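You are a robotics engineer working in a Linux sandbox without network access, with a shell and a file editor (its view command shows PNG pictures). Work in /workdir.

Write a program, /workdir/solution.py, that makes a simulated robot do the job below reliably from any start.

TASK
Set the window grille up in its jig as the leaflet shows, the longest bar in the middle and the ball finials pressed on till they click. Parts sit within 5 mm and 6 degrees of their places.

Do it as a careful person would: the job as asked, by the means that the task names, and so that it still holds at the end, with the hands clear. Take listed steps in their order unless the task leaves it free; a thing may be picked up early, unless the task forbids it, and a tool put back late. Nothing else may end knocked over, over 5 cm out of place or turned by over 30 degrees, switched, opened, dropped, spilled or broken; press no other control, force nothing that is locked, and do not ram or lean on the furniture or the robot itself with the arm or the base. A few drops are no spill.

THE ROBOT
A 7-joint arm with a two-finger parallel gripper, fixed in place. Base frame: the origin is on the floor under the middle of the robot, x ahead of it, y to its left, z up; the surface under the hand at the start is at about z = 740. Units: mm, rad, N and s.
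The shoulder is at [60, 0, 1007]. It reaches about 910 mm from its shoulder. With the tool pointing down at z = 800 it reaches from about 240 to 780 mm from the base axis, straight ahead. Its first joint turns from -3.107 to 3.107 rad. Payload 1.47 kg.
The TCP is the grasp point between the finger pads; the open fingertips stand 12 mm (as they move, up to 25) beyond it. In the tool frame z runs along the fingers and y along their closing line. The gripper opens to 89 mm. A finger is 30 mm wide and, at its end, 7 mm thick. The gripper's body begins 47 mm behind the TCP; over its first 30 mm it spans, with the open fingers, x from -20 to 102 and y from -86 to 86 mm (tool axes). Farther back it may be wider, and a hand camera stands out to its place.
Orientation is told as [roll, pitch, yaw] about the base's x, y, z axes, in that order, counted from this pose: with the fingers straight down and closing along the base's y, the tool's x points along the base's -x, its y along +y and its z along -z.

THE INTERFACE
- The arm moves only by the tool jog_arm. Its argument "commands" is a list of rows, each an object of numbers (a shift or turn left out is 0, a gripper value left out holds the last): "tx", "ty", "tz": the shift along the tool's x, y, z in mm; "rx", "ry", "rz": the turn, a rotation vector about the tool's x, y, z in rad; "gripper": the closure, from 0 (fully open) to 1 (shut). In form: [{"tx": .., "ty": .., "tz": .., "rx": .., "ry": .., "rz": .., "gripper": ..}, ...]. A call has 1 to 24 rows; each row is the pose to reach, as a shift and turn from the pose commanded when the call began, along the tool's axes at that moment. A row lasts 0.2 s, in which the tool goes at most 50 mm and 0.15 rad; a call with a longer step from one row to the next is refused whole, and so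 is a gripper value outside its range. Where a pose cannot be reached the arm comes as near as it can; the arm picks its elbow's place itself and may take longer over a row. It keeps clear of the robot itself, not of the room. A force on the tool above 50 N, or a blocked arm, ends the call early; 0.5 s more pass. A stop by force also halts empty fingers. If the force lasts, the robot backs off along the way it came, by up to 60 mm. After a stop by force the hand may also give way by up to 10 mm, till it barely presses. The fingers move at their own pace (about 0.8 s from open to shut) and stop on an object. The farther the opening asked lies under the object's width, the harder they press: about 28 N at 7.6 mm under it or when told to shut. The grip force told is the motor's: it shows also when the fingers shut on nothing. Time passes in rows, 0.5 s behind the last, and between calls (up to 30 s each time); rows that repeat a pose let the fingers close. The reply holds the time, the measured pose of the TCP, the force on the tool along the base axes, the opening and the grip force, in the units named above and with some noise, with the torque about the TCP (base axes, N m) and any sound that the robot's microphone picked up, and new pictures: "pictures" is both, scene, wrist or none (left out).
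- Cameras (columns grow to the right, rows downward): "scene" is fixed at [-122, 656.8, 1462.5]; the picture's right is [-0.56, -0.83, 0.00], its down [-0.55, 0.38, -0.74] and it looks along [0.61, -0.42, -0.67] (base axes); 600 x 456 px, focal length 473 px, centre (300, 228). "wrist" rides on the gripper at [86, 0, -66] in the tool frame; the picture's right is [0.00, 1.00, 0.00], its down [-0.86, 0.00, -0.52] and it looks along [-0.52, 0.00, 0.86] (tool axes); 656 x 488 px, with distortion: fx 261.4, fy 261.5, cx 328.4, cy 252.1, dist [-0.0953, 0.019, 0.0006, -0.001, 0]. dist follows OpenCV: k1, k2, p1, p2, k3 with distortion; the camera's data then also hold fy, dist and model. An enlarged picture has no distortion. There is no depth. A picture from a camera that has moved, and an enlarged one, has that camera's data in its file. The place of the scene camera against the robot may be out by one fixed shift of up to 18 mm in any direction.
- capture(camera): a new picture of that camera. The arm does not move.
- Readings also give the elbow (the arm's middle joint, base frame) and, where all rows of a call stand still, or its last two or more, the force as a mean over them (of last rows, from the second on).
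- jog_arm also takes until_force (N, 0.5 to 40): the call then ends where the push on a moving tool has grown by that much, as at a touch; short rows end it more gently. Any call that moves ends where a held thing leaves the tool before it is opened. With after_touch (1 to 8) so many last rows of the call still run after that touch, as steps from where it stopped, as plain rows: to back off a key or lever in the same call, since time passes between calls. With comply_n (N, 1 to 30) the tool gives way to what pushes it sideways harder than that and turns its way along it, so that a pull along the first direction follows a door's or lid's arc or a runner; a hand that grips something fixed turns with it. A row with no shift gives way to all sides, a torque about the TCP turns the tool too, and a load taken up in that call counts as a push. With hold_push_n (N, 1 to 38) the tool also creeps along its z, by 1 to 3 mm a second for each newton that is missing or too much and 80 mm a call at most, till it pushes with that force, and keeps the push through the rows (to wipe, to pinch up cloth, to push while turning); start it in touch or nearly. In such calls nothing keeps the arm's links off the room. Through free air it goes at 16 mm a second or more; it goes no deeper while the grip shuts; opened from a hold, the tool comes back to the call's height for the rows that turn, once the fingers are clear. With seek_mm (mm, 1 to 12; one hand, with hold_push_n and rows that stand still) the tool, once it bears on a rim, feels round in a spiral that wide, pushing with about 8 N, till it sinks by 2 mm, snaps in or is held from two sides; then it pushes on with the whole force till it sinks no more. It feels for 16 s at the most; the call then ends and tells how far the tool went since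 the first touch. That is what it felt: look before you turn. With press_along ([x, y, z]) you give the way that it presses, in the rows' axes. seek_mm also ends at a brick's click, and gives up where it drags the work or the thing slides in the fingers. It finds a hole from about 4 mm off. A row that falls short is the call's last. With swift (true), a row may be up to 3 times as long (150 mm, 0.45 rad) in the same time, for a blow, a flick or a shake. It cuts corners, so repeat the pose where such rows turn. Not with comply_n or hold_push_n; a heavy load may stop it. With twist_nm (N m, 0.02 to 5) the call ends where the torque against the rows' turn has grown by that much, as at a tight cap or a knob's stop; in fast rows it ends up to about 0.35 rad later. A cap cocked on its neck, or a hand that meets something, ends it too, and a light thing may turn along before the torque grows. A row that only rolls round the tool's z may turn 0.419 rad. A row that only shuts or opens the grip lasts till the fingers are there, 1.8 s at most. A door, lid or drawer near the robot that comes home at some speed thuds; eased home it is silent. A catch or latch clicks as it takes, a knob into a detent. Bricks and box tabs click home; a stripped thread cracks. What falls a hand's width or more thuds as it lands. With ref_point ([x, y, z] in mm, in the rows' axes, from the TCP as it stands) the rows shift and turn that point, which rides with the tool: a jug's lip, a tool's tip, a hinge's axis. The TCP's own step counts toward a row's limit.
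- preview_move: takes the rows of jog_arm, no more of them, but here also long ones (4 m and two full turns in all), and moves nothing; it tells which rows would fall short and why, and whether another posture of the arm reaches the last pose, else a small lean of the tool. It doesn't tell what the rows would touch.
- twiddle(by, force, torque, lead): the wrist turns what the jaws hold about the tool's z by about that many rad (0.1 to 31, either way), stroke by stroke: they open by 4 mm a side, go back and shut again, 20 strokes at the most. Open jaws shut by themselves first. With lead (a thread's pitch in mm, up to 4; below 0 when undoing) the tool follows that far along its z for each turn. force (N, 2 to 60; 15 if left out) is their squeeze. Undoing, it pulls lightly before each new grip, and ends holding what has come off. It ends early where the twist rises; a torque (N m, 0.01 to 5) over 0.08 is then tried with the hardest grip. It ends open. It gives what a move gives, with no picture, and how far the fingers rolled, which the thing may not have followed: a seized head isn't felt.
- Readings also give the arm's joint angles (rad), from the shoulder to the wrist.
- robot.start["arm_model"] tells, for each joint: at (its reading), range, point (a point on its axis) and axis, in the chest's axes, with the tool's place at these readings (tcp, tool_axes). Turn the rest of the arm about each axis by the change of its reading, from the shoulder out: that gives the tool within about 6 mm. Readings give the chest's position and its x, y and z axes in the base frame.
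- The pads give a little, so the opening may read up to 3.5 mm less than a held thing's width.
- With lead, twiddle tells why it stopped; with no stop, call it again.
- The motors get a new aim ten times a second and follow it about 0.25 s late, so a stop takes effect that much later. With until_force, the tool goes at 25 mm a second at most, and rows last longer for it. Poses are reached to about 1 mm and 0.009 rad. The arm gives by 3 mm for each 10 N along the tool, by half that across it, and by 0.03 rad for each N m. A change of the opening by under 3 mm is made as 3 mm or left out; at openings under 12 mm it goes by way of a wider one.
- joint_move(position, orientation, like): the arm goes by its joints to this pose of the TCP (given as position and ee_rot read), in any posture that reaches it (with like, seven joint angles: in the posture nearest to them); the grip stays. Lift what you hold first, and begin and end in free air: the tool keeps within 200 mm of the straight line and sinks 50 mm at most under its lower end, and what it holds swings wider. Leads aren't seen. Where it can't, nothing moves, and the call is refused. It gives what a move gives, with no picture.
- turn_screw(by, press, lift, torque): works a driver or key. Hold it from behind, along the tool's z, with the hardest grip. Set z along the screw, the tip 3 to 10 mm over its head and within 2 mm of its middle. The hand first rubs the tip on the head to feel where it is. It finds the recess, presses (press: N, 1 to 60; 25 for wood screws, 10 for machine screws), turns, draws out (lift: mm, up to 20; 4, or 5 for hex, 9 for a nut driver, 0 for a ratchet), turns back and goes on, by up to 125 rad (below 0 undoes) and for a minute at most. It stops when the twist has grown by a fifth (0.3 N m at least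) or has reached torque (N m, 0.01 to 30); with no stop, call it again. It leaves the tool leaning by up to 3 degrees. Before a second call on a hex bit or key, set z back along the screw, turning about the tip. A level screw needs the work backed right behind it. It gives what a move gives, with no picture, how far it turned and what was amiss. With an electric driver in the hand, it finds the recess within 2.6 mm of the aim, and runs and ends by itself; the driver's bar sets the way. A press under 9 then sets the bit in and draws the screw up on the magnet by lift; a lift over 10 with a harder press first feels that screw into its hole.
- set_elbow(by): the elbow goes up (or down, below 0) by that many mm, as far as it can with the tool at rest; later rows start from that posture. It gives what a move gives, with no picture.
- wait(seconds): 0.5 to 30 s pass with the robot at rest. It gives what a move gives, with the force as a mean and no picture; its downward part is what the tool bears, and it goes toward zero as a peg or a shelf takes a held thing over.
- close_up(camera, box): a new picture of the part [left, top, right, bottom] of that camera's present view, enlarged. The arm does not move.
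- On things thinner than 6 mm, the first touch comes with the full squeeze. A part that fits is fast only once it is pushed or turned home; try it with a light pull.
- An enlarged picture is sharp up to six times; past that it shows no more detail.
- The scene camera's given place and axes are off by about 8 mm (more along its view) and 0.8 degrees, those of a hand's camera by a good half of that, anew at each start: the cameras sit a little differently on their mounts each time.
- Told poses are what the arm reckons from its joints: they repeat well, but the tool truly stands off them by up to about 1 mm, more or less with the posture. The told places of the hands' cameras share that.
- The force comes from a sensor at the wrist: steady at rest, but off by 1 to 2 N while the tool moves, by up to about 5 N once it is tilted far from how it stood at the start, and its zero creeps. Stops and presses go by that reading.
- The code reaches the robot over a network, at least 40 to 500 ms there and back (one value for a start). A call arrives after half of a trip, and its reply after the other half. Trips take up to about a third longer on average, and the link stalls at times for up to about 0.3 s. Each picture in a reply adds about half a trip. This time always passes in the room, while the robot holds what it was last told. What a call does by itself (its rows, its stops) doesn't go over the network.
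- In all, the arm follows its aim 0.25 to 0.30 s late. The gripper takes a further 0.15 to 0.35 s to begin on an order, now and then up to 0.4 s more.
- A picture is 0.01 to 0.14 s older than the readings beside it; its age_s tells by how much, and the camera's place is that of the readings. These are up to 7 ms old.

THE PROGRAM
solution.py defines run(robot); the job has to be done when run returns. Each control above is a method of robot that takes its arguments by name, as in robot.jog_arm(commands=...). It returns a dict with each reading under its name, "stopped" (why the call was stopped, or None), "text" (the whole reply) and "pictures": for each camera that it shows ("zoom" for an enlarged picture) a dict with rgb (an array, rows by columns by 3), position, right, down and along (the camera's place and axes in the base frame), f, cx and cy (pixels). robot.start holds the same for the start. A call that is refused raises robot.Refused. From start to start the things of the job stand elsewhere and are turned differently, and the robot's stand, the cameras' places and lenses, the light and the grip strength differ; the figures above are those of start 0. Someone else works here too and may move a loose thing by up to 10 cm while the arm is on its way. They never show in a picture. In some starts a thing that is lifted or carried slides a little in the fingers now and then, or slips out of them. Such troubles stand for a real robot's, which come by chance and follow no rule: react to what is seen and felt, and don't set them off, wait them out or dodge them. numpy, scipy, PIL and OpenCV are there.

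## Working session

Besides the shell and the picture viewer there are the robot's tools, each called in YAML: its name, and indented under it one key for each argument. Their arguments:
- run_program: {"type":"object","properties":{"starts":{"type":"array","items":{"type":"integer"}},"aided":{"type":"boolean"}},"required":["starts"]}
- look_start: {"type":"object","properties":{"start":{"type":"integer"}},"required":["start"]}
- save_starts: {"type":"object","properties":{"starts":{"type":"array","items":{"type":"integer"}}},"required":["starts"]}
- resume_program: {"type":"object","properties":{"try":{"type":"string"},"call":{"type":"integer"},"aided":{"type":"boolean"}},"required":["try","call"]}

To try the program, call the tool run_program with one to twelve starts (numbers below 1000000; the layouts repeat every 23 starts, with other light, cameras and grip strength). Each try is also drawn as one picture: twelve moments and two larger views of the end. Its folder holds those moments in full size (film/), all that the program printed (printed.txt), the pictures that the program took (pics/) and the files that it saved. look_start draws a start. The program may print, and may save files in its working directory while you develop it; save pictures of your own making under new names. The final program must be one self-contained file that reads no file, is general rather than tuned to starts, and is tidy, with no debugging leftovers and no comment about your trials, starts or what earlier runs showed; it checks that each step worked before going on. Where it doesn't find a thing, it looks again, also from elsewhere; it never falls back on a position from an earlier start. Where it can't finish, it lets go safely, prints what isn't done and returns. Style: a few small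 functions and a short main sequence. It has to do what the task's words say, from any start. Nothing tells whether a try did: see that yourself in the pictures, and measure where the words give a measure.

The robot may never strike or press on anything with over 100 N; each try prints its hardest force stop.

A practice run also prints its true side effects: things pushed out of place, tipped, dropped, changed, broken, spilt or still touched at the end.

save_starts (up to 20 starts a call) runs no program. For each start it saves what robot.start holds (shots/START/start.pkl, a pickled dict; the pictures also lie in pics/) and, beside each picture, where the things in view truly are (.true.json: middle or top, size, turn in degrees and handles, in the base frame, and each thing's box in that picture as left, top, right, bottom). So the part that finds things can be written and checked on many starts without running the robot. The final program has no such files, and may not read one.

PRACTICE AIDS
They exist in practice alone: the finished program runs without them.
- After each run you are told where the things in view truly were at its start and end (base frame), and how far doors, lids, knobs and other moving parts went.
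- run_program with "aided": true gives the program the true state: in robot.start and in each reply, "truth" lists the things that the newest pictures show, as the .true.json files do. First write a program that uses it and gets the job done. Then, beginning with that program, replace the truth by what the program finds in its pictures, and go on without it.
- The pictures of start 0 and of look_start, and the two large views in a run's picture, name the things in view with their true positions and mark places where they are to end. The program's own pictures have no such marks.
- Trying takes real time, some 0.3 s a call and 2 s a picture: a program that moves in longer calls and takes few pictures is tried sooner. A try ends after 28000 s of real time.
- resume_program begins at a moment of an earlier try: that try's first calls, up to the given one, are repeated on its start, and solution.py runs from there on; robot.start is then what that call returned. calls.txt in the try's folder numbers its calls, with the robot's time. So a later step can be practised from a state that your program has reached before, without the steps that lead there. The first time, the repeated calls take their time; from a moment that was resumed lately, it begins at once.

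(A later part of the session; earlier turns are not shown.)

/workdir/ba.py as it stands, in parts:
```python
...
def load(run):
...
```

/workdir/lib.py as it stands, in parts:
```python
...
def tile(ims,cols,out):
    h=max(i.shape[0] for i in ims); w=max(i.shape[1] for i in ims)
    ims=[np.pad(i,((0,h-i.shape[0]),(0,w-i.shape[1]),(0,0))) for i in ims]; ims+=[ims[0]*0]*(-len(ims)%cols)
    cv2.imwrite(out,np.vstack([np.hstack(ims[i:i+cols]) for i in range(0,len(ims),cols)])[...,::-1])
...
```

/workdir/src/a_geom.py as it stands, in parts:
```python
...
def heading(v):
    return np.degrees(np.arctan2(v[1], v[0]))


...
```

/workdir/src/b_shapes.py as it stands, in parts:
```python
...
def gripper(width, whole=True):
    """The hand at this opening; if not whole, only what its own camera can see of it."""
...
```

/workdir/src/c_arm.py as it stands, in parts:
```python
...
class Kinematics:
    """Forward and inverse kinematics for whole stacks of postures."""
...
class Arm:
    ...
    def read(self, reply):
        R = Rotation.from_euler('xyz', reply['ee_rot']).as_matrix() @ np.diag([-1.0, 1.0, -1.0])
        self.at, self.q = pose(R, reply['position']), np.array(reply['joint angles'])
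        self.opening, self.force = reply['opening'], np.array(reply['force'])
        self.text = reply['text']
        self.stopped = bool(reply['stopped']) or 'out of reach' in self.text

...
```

```bash
cd /workdir && cat src/e_spot.py lib.py t10.py dev_survey.py
```

```text
# ---------------------------------------------------------------- spotting things in several pictures

class Hull:
    """How far the views agree that a colour fills the points of a region, from -1 to 1."""

    def __init__(self, views, weights, colour, wood, low, high, cell):
        self.views, self.region, self.images = views, (low, high, cell), []
        for view, weight in zip(views, weights):
            likeness = view.likeness(colour, wood)
            self.images.append(np.dstack([np.minimum(likeness, 1.5 * likeness) * weight, weight]).astype('f4'))
        self.level = functools.cache(self.level)

    def level(self, z):
        total = sum(view.onto(image, *self.region, z) for view, image in zip(self.views, self.images))
        return np.maximum(total[..., 0] / np.maximum(total[..., 1], 1), -1)


@functools.cache
def stencil(kind, rest):
    """Points in a thing and points around it as it rests on the bench, on a few levels."""
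    T, gap = kind.rests[rest], 1.6 * kind.cell
    skin = apply(T, kind.shape.skin)
    low, high = skin.min(0), skin.max(0)
    heights = np.arange(3 * ((high[2] - 1) // 3), low[2], -3 * np.ceil((high[2] - low[2]) / 24))
    points = grid(*(np.arange(low[k] - 2 * gap, high[k] + 2 * gap, kind.cell / 3) for k in (0, 1)),
                  np.r_[heights[0] + 9 * np.arange(1, 3), heights])
    points = np.random.default_rng(0).permutation(points)[:60000]
    solid = kind.shape.holds(apply(inverse(T), points))
    away = cKDTree(skin).query(points, distance_upper_bound=2 * gap)[0]
    return points[solid][:160], points[~solid & (away > gap) & (away < 2 * gap)][:160]


def spot(kind, hull, height, allowed):
    """Scores and poses for things of this kind, best first; allowed tells at which places they can be."""
    low, _, cell = hull.region
    found = []
    for rest, T in enumerate(kind.rests):
        inner, outer = stencil(kind, rest)
        points = np.r_[inner, outer]
        heights, storey = np.unique(points[:, 2], return_inverse=True)
        radii = np.linalg.norm(points[:, :2], axis=1)
        pad, core = int(radii.max() / cell) + 2, radii[:len(inner)].argmin()
        volume = np.pad([hull.level(height + z) for z in heights], ((0, 0), (pad, pad), (pad, pad)))
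        near = np.ones((2 * int(max(radii[core], kind.shape.size / 16) / cell + 1) + 1,) * 2)
        cells = np.argwhere(cv2.dilate(hull.level(height + inner[core, 2]), near) > 0.2)
        cells = cells[allowed(low + cells * cell)]
        starts = (cells + pad) @ [volume.shape[2], 1]
        yaws, scores = np.linspace(0, 360, int(4 * radii.max() / cell), endpoint=False), []
        for yaw in yaws:
            x, y, _ = np.round(apply(turn('z', yaw), points) / cell).astype(int).T
            values = volume.ravel()[starts[:, None] + (storey * volume.shape[1] + x) * volume.shape[2] + y]
            scores.append(values[:, :len(inner)].mean(1) - values[:, len(inner):].clip(0).mean(1))
        found += [(score - 0.03 * rest, shift(*low + at * cell, height) @ turn('z', yaws[k]) @ T)
                  for score, k, at in zip(np.max(scores, 0), np.argmax(scores, 0), cells) if score > 0.1]
    return sorted(found, key=lambda entry: -entry[0])


def clash(a, b):
    """Whether two things would take up the same room."""
    if np.linalg.norm(a.place - b.place) > a.shape.size + b.shape.size:
        return False
    points = apply(inverse(b.T) @ a.T, a.shape.skin[::1 + len(a.shape.skin) // 200])
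    margin = 2 * a.kind.cell
    return np.mean(b.shape.tree.query(points, distance_upper_bound=margin)[0] < margin) > 0.3


class Bench:
    """What is known of the workplace."""

    def __init__(self, views, height):
        sheet = ((250, -400), (700, 600), 6, height)
        tints = np.concatenate([v.onto(v.tint, *sheet)[v.onto(v.uncovered(), *sheet) > 0.99] for v in views])
        self.wood = np.median(tints[np.abs(tints - np.median(tints, 0))[:, 0] < 0.12], 0)
        self.mount, self.height = calibrate(views, self.wood, height)
        for view in views:
            view.T = view.told @ self.mount
        self.top = self.find_top(views)
        self.fixtures, self.loose, self.mounted = [], [], []

    @property
    def things(self):
        return self.fixtures + self.loose + self.mounted

    def find_top(self, views):
        """How far each cell of a coarse map lies inside the bench's edge."""
        weights = [view.uncovered() * self.sharpness(view) for view in views]
        hull = Hull(views, weights, 'wood', self.wood, MAP_LOW, MAP_HIGH, 5.0)
        wood = cv2.morphologyEx((hull.level(self.height) > 0.3).astype('u1'), cv2.MORPH_OPEN, np.ones((13, 13)))
        outlines = cv2.findContours(wood, cv2.RETR_EXTERNAL, cv2.CHAIN_APPROX_SIMPLE)[0]
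        corners = cv2.boxPoints(cv2.minAreaRect(max(outlines, key=cv2.contourArea)))
        return 5 * cv2.distanceTransform(cv2.fillConvexPoly(0 * wood, corners.round().astype('i4'), 1), cv2.DIST_L2, 5)

    def sharpness(self, view):
        return np.minimum(500 ** 2 / ((view.floor_points(self.height) - view.eye) ** 2).sum(2), 1)

    def inset(self, places):
        cells = np.clip(np.round((places[..., :2] - MAP_LOW) / 5), 0, np.array(self.top.shape) - 1).astype(int)
        return self.top[cells[..., 0], cells[..., 1]]

    def find(self, wanted, views, found):
        """Adds to found the best things of each kind that the views show, at most so many as wanted."""
        cells = np.argwhere(self.top)
        low, high = MAP_LOW + 5 * cells.min(0), MAP_LOW + 5 * cells.max(0)
        anywhere = [self.sharpness(view) for view in views]
        on_top = [w * (self.inset(view.floor_points(self.height)) > 5) for view, w in zip(views, anywhere)]
        for colour, kinds in itertools.groupby([kind for kind in wanted if wanted[kind]], lambda kind: kind.colour):
            known, kinds = [thing for thing in self.things if thing.kind.colour != 'pale'], list(kinds)
            weights = [v.uncovered(known) * w for v, w in zip(views, anywhere if colour == 'paper' else on_top)]
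            hull = Hull(views, weights, colour, self.wood, low, high, kinds[0].cell)
            for kind in kinds:
                found += self.best(kind, wanted[kind], hull)

    def best(self, kind, count, hull):
        """The likeliest things of one kind, told by their colour and then by their edges."""
        taken, rated = [thing for thing in self.things if (thing.kind.colour == 'pale') == (kind.colour == 'pale')], []
        for score, T in spot(kind, hull, self.height, lambda places: self.inset(places) > 18):
            thing = Thing(kind, T)
            if len(rated) == count + 2 or (score < 0.25 and kind in STOCK):
                break
            if not any(clash(thing, other) for other in taken):
                taken.append(Thing(kind, T))
                yaw = min(25, np.degrees(2.6 * kind.cell / kind.shape.size))
                match = fit(thing, hull.views, self.things, (0.7 * kind.cell, 0.7 * kind.cell, 1.5), (0.5, 0.5, yaw))
                rated.append((score + match, thing))
                thing.note = (score, match)
        self.rated = sorted(rated, key=lambda entry: -entry[0])
        return [thing for _, thing in sorted(rated, key=lambda entry: -entry[0])[:count]]
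import pickle,time,sys,glob
for f in ('a_geom','b_shapes','b_parts','c_arm','d_vision','e_spot','f_plan','g_work','h_main'):
    try: src=open(f'/workdir/src/{f}.py').read()
    except FileNotFoundError: continue
    exec(compile(src,f,'exec'))
np.set_printoptions(suppress=True,precision=2,linewidth=170)
def draw(view,things,others=(),S=1,crop=None):
    im=cv2.resize(np.clip(view.rgb,0,255).astype('u1'),None,fx=S,fy=S,interpolation=cv2.INTER_CUBIC)
    allp=[]
    for t in things:
        P,_=outline(t,view,[o for o in others if o is not t])
        if not len(P): continue
        for p in (view.project(P)+.5)*S-.5: cv2.circle(im,(int(round(p[0]*16)),int(round(p[1]*16))),12,(0,255,0),-1,cv2.LINE_AA,4); allp.append(p)
    if crop and allp:
        c=(np.min(allp,0)+np.max(allp,0))/2; im=cv2.getRectSubPix(im,crop,(float(int(c[0]))+.5,float(int(c[1]))+.5))
    return im
def tile(ims,cols,out):
    h=max(i.shape[0] for i in ims); w=max(i.shape[1] for i in ims)
    ims=[np.pad(i,((0,h-i.shape[0]),(0,w-i.shape[1]),(0,0))) for i in ims]; ims+=[ims[0]*0]*(-len(ims)%cols)
    cv2.imwrite(out,np.vstack([np.hstack(ims[i:i+cols]) for i in range(0,len(ims),cols)])[...,::-1])
def oldlog(run,mount):
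    st,log=pickle.load(open(f'runs/{run}/log.pkl','rb')); V={}; L=st
    for i,(tag,r) in enumerate(log):
        if 'position' in r: L=r
        T=pose(Rotation.from_euler('xyz',L['ee_rot']).as_matrix()@np.diag([-1.,1,-1]),L['position'])
        for c,k in r['pictures'].items():
            if k['rgb'].shape[1]==656: V[i]=View(k,T,L['opening'],mount); V[i].truth=r.get('truth')
    return st,V
exec(open('lib.py').read())
def truth_of(D):
    T=[]
    for tr in [D['start']['truth']]+[v['truth'] for v in D['views']]:
        for t in tr:
            if not any(t['name']==u['name'] and np.linalg.norm(np.subtract(t['centre'],u['centre']))<3 for u in T): T.append(t)
    return T
def run(path):
    D=pickle.load(open(path,'rb')); t0=time.time()
    W=[View(v['pic'],v['at'],89) for v in D['views']]; TR=truth_of(D)
    B=inverse(pose(turn('z',D['az'])[:3,:3],D['J']))
    b=Bench(W,740); old=b.best; out=[]
    def best(kind,n,hull):
        r=old(kind,n,hull); txt=[]
        for i,(sc,t) in enumerate(b.rated[:n+1]):
            cen=apply(t.T,(t.shape.low+t.shape.high)/2); c=[u for u in TR if kind.name.replace(' bar','') in u['name']]
            e=min([np.linalg.norm(cen-u['centre']) for u in c]+[99]); p=apply(B,t.place)
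            exp={JIG:(0,0),RAIL_RACK:(45,-330),CRADLE:(-120,270),PEG_BOARD:(-120,-290),BAR_RACK:(95,325)}.get(kind)
            if exp: e=np.linalg.norm(p[:2]-exp)
            if i<n and kind is not FINIAL and kind is not LEAFLET and e>4 or i==n and sc>b.rated[n-1][0]-.15 or kind is FINIAL and t.note[0]<.6 and i<n: txt.append(f'{"NEXT" if i==n else "?"} {t.note[0]:.2f}/{t.note[1]:.2f} e{e:.0f} {p.round()}')
        lo=b.rated[:n][-1] if b.rated else (0,)
        out.append(f'{kind.name} {len(r)}/{n} {lo[0]:.2f}>{b.rated[n][0] if len(b.rated)>n else 0:.2f} '+' '.join(txt)); return r
    b.best=best
    b.find(FIXTURES,W,b.fixtures); b.find(STOCK,W,b.loose)
    print(path[5:16],round(b.height,1),b.mount[:3,3],'top',int((b.top>0).sum()*25/1e4),'time',round(time.time()-t0),'; '.join(out))
    return W,b.things
if __name__=='__main__':
    ims=[]
    for s in sys.argv[2:]:
        W,things=run(f'runs/{sys.argv[1]}_start{s}/survey.pkl'); ims+=[draw(W[k],things,things,1.5)[:560] for k in (0,4)]
    tile(ims[:6],2,'v/a.png')

import pickle, time
def run(robot):
    arm=Arm(robot); kin=arm.kin; out=[]
    tr=[t for t in robot.start['truth'] if t['name']=='long square bar'][0]
    a=np.radians(tr['yaw']+90); v=np.array([np.cos(a),np.sin(a),0]); u=np.array([-v[1],v[0],0])
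    J=np.array(tr['centre'])-421*u-95*v; J[2]=740; az=np.degrees(a)
    M=pose(np.array([[0,1,0],[-.856,0,-.517],[-.517,0,.856]]).T,[86,0,-66])
    arm.jog(shift(z=max(0,1110-arm.aim[2,3]))@arm.aim)
    def view(P,yaw,tilt,dist):
        C=[];cost=[]
        for dy,dt,dd in itertools.product((0,-20,20,-40,40),(0,-12,12,24,-24),(0,40)):
            T=hand(yaw+dy,tilt+dt); c=T@M; T[:3,3]=P-c[:3,2]*(dist+dd)-c[:3,3]; C.append(T); cost.append(abs(dy)/40+abs(dt)/24+dd/80+(1e3 if T[2,3]<1045 else 0))
        q,s=kin.solve(np.array(C)); k=np.argmin(s+cost); print(np.round(q[k],2),round(s[k],2),cost[k])
        t=time.time(); arm.swing(q[k]); arm.pause(); print('   got',arm.q,np.round((arm.at-arm.aim)[:3,3],1))
        r=robot.capture(camera='wrist'); out.append(dict(at=arm.at,q=arm.q,pic=r['pictures']['wrist'],truth=r.get('truth')))
    view(np.array([60+480*np.cos(.35),480*np.sin(.35),740]),20,25,480)
    for uu,vv,yaw,tilt,d in ((0,-40,80,8,400),(330,-70,60,15,420),(330,130,10,42,420),(0,120,0,42,420),(0,0,-80,8,400),(-330,-90,-60,15,420),(-330,80,-10,38,420)):
        view(J+uu*u+vv*v,az+yaw,tilt,d)
    pickle.dump(dict(start=robot.start,views=out,J=J,az=az),open('survey.pkl','wb'))
```

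View /workdir/start0/pics/000_scene.png

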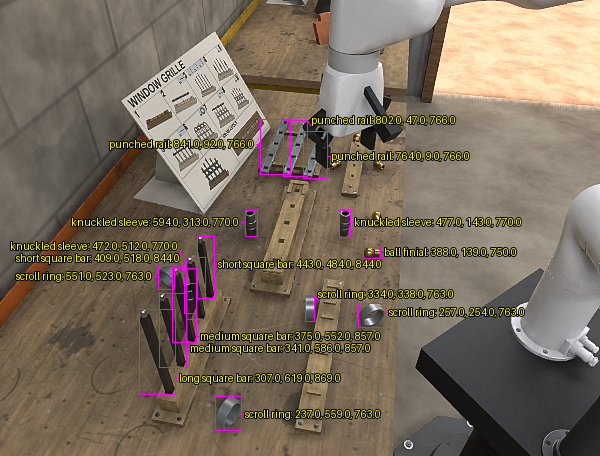

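```bash
cd /workdir && export OMP_NUM_THREADS=1 && cat > t13.py <<'E'
exec(open('lib.py').read())
D=pickle.load(open('runs/009_start4/survey.pkl','rb'))
tile([v['pic']['rgb'] for v in D['views']]+[D['start']['pictures']['scene']['rgb']],3,'v/a.png')
for v in D['views']: print(v['at'][:3,3],v['q'])
E
python t13.py; cat t11.py
```

```text
[ 512.   165.3 1120.9] [ 0.33 -0.32  0.02  2.09  0.01  0.94 -0.  ]
[ 487.2   -4.4 1066.8] [-0.03 -0.19 -0.05  1.97  0.13  1.36 -1.5 ]
[ 465.7  274.1 1057.5] [ 0.53 -0.15  0.01  2.02  0.15  1.05 -0.57]
[ 542.5  213.  1046.1] [ 0.33 -0.24  0.09  2.37 -0.48  0.33  0.65]
[ 530.8 -100.  1045.8] [-0.13 -0.41 -0.08  2.53  0.37  0.33 -0.53]
[ 526.6 -195.4 1067.2] [-0.33  0.03 -0.01  1.74 -0.13  1.3   1.08]
[ 445.6 -473.8 1057.4] [-0.85  0.25 -0.03  1.55 -0.04  1.09  0.19]
[ 513.7 -416.5 1051.8] [-0.89  0.11  0.06  1.88  0.61  0.7  -1.05]
exec(open('lib.py').read())
import cProfile,pstats
ims=[]
for s in (4,5,9):
    D=pickle.load(open(f'runs/009_start{s}/survey.pkl','rb'))
    W=[View(v['pic'],v['at'],89) for v in D['views']]; b=Bench(W,740)
    lo,hi=np.array([0.,-850]),np.array([1100.,900])
    for col,z in (('wood',0),('pale',9),('paper',120)):
        H=Hull(W,[v.uncovered()*b.sharpness(v) for v in W],col,b.wood,lo,hi,3.0).level(b.height+z)
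        ims.append(np.repeat(np.clip(128+120*H[::-1,::-1],0,255).astype('u1')[...,None],3,2))
tile(ims,3,'v/a.png')
cProfile.run('b.find(FIXTURES,W,b.fixtures); b.find(STOCK,W,b.loose)','v/prof')
pstats.Stats('v/prof').sort_stats('tottime').print_stats(9)
```

View /workdir/v/a.png

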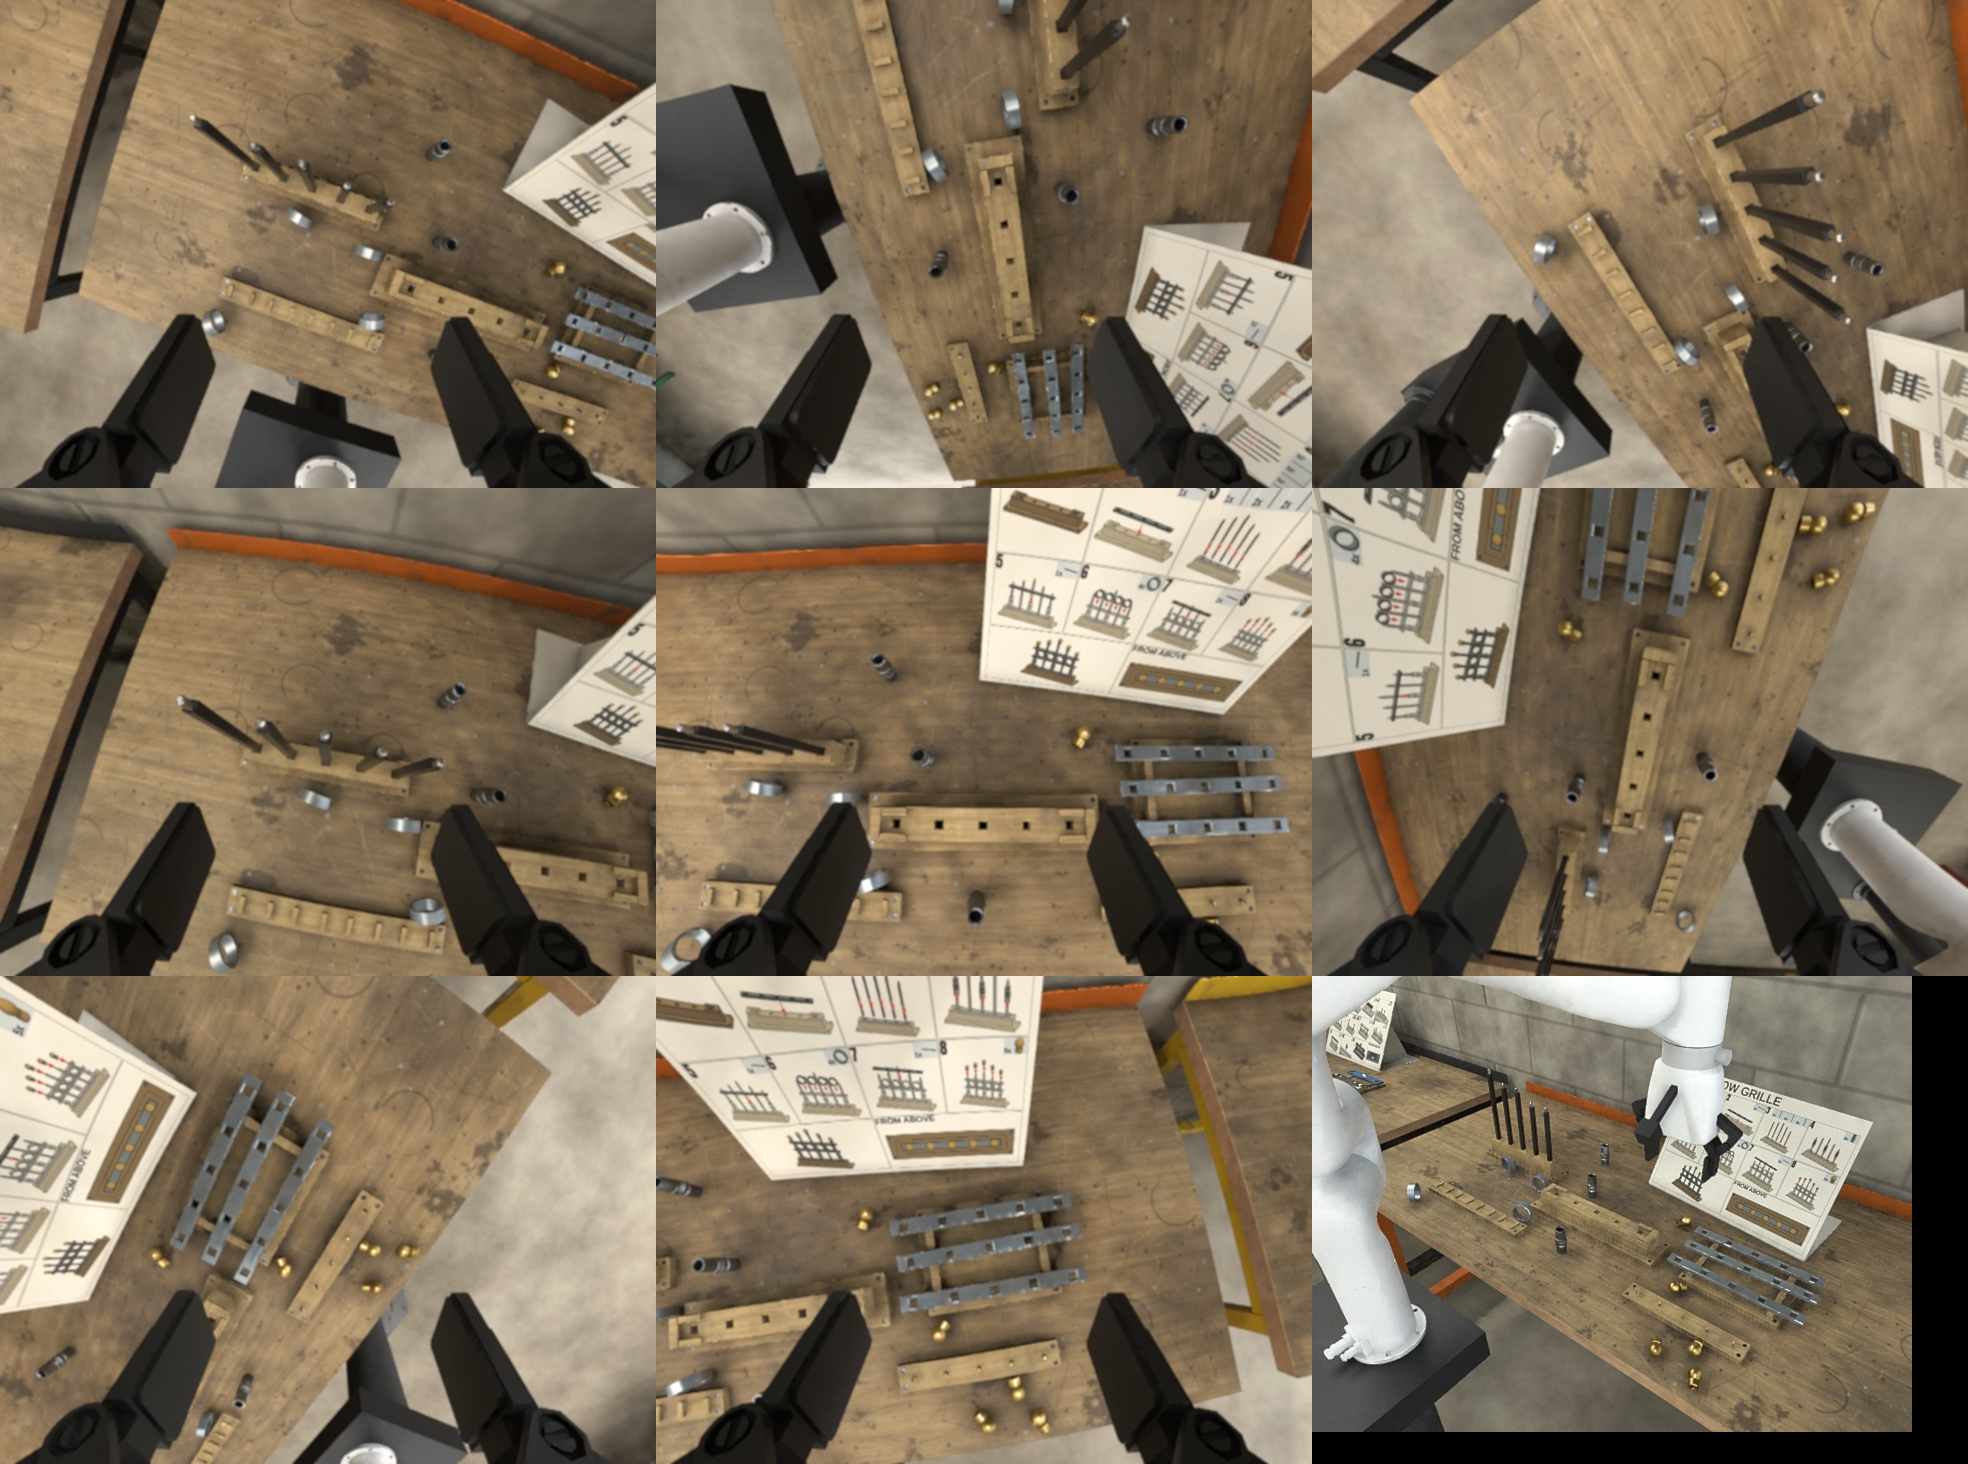

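```bash
cd /workdir && export OMP_NUM_THREADS=1 && python - <<'E'
exec(open('lib.py').read())
print(np.__version__, cv2.__version__)
for s in range(12):
    D=pickle.load(open(f'runs/009_start{s}/survey.pkl','rb')); p=np.array(D['start']['position'])
    print(s,p,round(heading(p-[60,0,0])),round(D['az']),D['J'].round(),round(heading(D['J']-[60,0,0])),D['start']['ee_rot'],Kinematics(D['start']).shoulder)
print(len(gripper(20).skin),len(gripper(20,False).skin),{k.name:len(k.shape.skin) for k in [*STOCK,*FIXTURES]})
E
cat runs/008_start2/printed.txt | head -40; ls runs
```

```text
2.3.5 4.12.0
0 [ 409.7  215.3 1022.5] 32 45 [538. 254. 740.] 28 [0.0, 0.0, 0.002] [  59.9   -0.1 1007. ]
1 [ 227.4  433.5 1066. ] 69 45 [396. 396. 740.] 50 [0.0, 0.0, 0.0] [  60.1   -0.1 1007.1]
2 [ 349.5  305.9 1101.5] 47 0 [460. -50. 740.] -7 [0.0, 0.0, 0.0] [  60.1    0.3 1007. ]
3 [ 356.   362.6 1031.9] 51 45 [538. 254. 740.] 28 [0.0, 0.0, 0.0] [  60.     0.  1007.1]
4 [ 411.6 -340.  1044.7] -44 0 [ 510. -100.  740.] -13 [0.0, 0.0, 0.0] [  59.9    0.  1006.9]
5 [  79.8  431.6 1111.9] 87 45 [502. 290. 740.] 33 [0.0, -0.002, 0.002] [  60.1    0.1 1007. ]
6 [ 399.6 -233.2 1040. ] -34 0 [ 460. -150.  740.] -21 [0.0, 0.0, 0.0] [  59.9   -0.1 1006.9]
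7 [ 137.3  509.4 1108. ] 81 45 [432. 361. 740.] 44 [0.0, 0.0, 0.0] [  59.7    0.1 1007.2]
8 [ 413.    60.8 1044.3] 10 45 [432. 361. 740.] 44 [-0.002, 0.0, 0.002] [  59.9    0.  1007. ]
9 [ 380.2 -162.1 1107.2] -27 0 [510.   0. 740.] 0 [0.002, 0.0, 0.0] [  59.8    0.  1007.1]
10 [ 293.8 -288.4 1101.9] -51 0 [ 510. -150.  740.] -18 [0.002, 0.002, 0.002] [  59.9   -0.1 1007. ]
11 [ 175.7  313.  1023.2] 70 45 [502. 290. 740.] 33 [0.0, 0.0, 0.0] [  60.1    0.  1007. ]
11752 3074 {'rail': 9596, 'long bar': 4598, 'medium bar': 4122, 'short bar': 3674, 'finial': 3386, 'sleeve': 3360, 'ring': 3066, 'leaflet': 67156, 'jig': 60584, 'rail rack': 41650, 'ring cradle': 20788, 'peg board': 13774, 'bar rack': 32808}
jm [ 400 -200 1050] F[-0.1, 0.5, -0.3] M[-0.07, -0.01, 0.0] op 88.7 0.1 t 3.0 
go [ 400. -200. 1050.] err [-0.2 -0.3  0.2] 0.004 F[0.1, 0.5, -0.2] M[-0.07, 0.01, 0.0] op 35.7 0.0 t 5.1 mean force: [0.07, 0.41, -0.21]
jm [ 282.7 -382.2  849.1] F[0.3, 1.0, -0.9] M[-0.17, -0.01, -0.09] op 35.7 0.1 t 8.1 
go [ 282.7 -382.2  769.1] err [-0.4 -0.1 -0.3] 0.004 F[0.2, 0.9, -1.1] M[-0.19, -0.04, -0.08] op 35.7 0.0 t 12.7 
go [ 282.7 -382.2  769.1] err [-0.2 -0.   0.1] 0.004 F[0.3, 1.0, -1.0] M[-0.2, -0.04, -0.09] op 22.1 27.5 t 14.7 mean force: [0.32, 1.0, -0.81]
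go [ 282.7 -382.2  869.1] err [-0.2  0.5 -0.5] 0.003 F[0.2, 0.9, -1.8] M[-0.17, -0.03, -0.08] op 22.1 27.9 t 17.6 
jm [ 400 -200 1050] F[0.2, -0.1, -1.0] M[0.02, 0.02, 0.0] op 22.1 27.5 t 21.6 
jm [ 450   50 1080] F[-0.5, 0.9, -0.8] M[-0.11, -0.05, -0.09] op 22.1 27.2 t 25.0 
jm [ 546.5  164.3 1004.6] F[-0.3, 1.0, -0.7] M[-0.13, -0.03, -0.08] op 22.1 27.8 t 26.6 
go [546.5 164.3 972.6] err [ 0.1 -0.7  0. ] 0.004 F[-0.7, 0.9, -0.7] M[-0.12, -0.07, -0.11] op 22.1 27.3 t 28.2 mean force: [-0.45, 0.91, -1.25]
go [546.5 164.3 950.6] err [0.3 0.1 3.9] 0.004 F[-0.7, 0.8, 0.6] M[-0.1, -0.07, -0.1] op 22.1 27.8 t 33.5 stopped in row 11: the force on the tool changed by as much as was asked; the commanded pose now lies on the row's line, as far along as the tool got
wait F[-0.6, 0.9, 0.4] M[-0.12, -0.05, -0.1] op 22.1 27.5 t 35.3 mean force: [-0.63, 0.83, 0.46]
[  0.28528137   0.09693846 -10.07106781]
go [546.5 164.3 944.6] err [ 2.1 -0.6  9.4] 0.017 F[-0.9, 1.0, 11.7] M[0.06, -0.16, -0.12] op 22.1 28.1 t 39.2 
wait F[-0.8, 0.9, 11.8] M[0.05, -0.15, -0.11] op 22.1 27.6 t 41.1 mean force: [-0.88, 0.87, 11.87]
[  2.08528137  -0.60306154 -10.57106781]
go [546.5 164.3 940.6] err [ 2.7 -0.8 11.4] 0.025 F[-1.8, 0.9, 27.3] M[0.27, -0.3, -0.13] op 22.1 27.7 t 45.9 heard: snap
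wait F[-1.3, 0.7, 26.9] M[0.3, -0.31, -0.11] op 22.1 27.8 t 47.8 mean force: [-1.34, 0.85, 27.01]
[  2.68528137  -0.80306154 -12.57106781]
go [549.2 163.5 952. ] err [ -5.2   1.6 -20.7] 0.042 F[-0.6, 0.8, 0.1] M[-0.1, -0.06, -0.09] op 35.7 0.0 t 50.3 mean force: [-0.58, 0.87, 9.58]
go [544.  165.1 971.3] err [-0.1 -0.1 -0.7] 0.002 F[-0.5, 0.7, 0.3] M[-0.11, -0.04, -0.08] op 35.7 0.0 t 51.9 
002_start0
003_start2
004_start2
005_start2
006_start2
007_start2
008_start2
009_start0
009_start1
009_start10
009_start11
009_start2
009_start3
009_start4
009_start5
009_start6
009_start7
009_start8
009_start9
```

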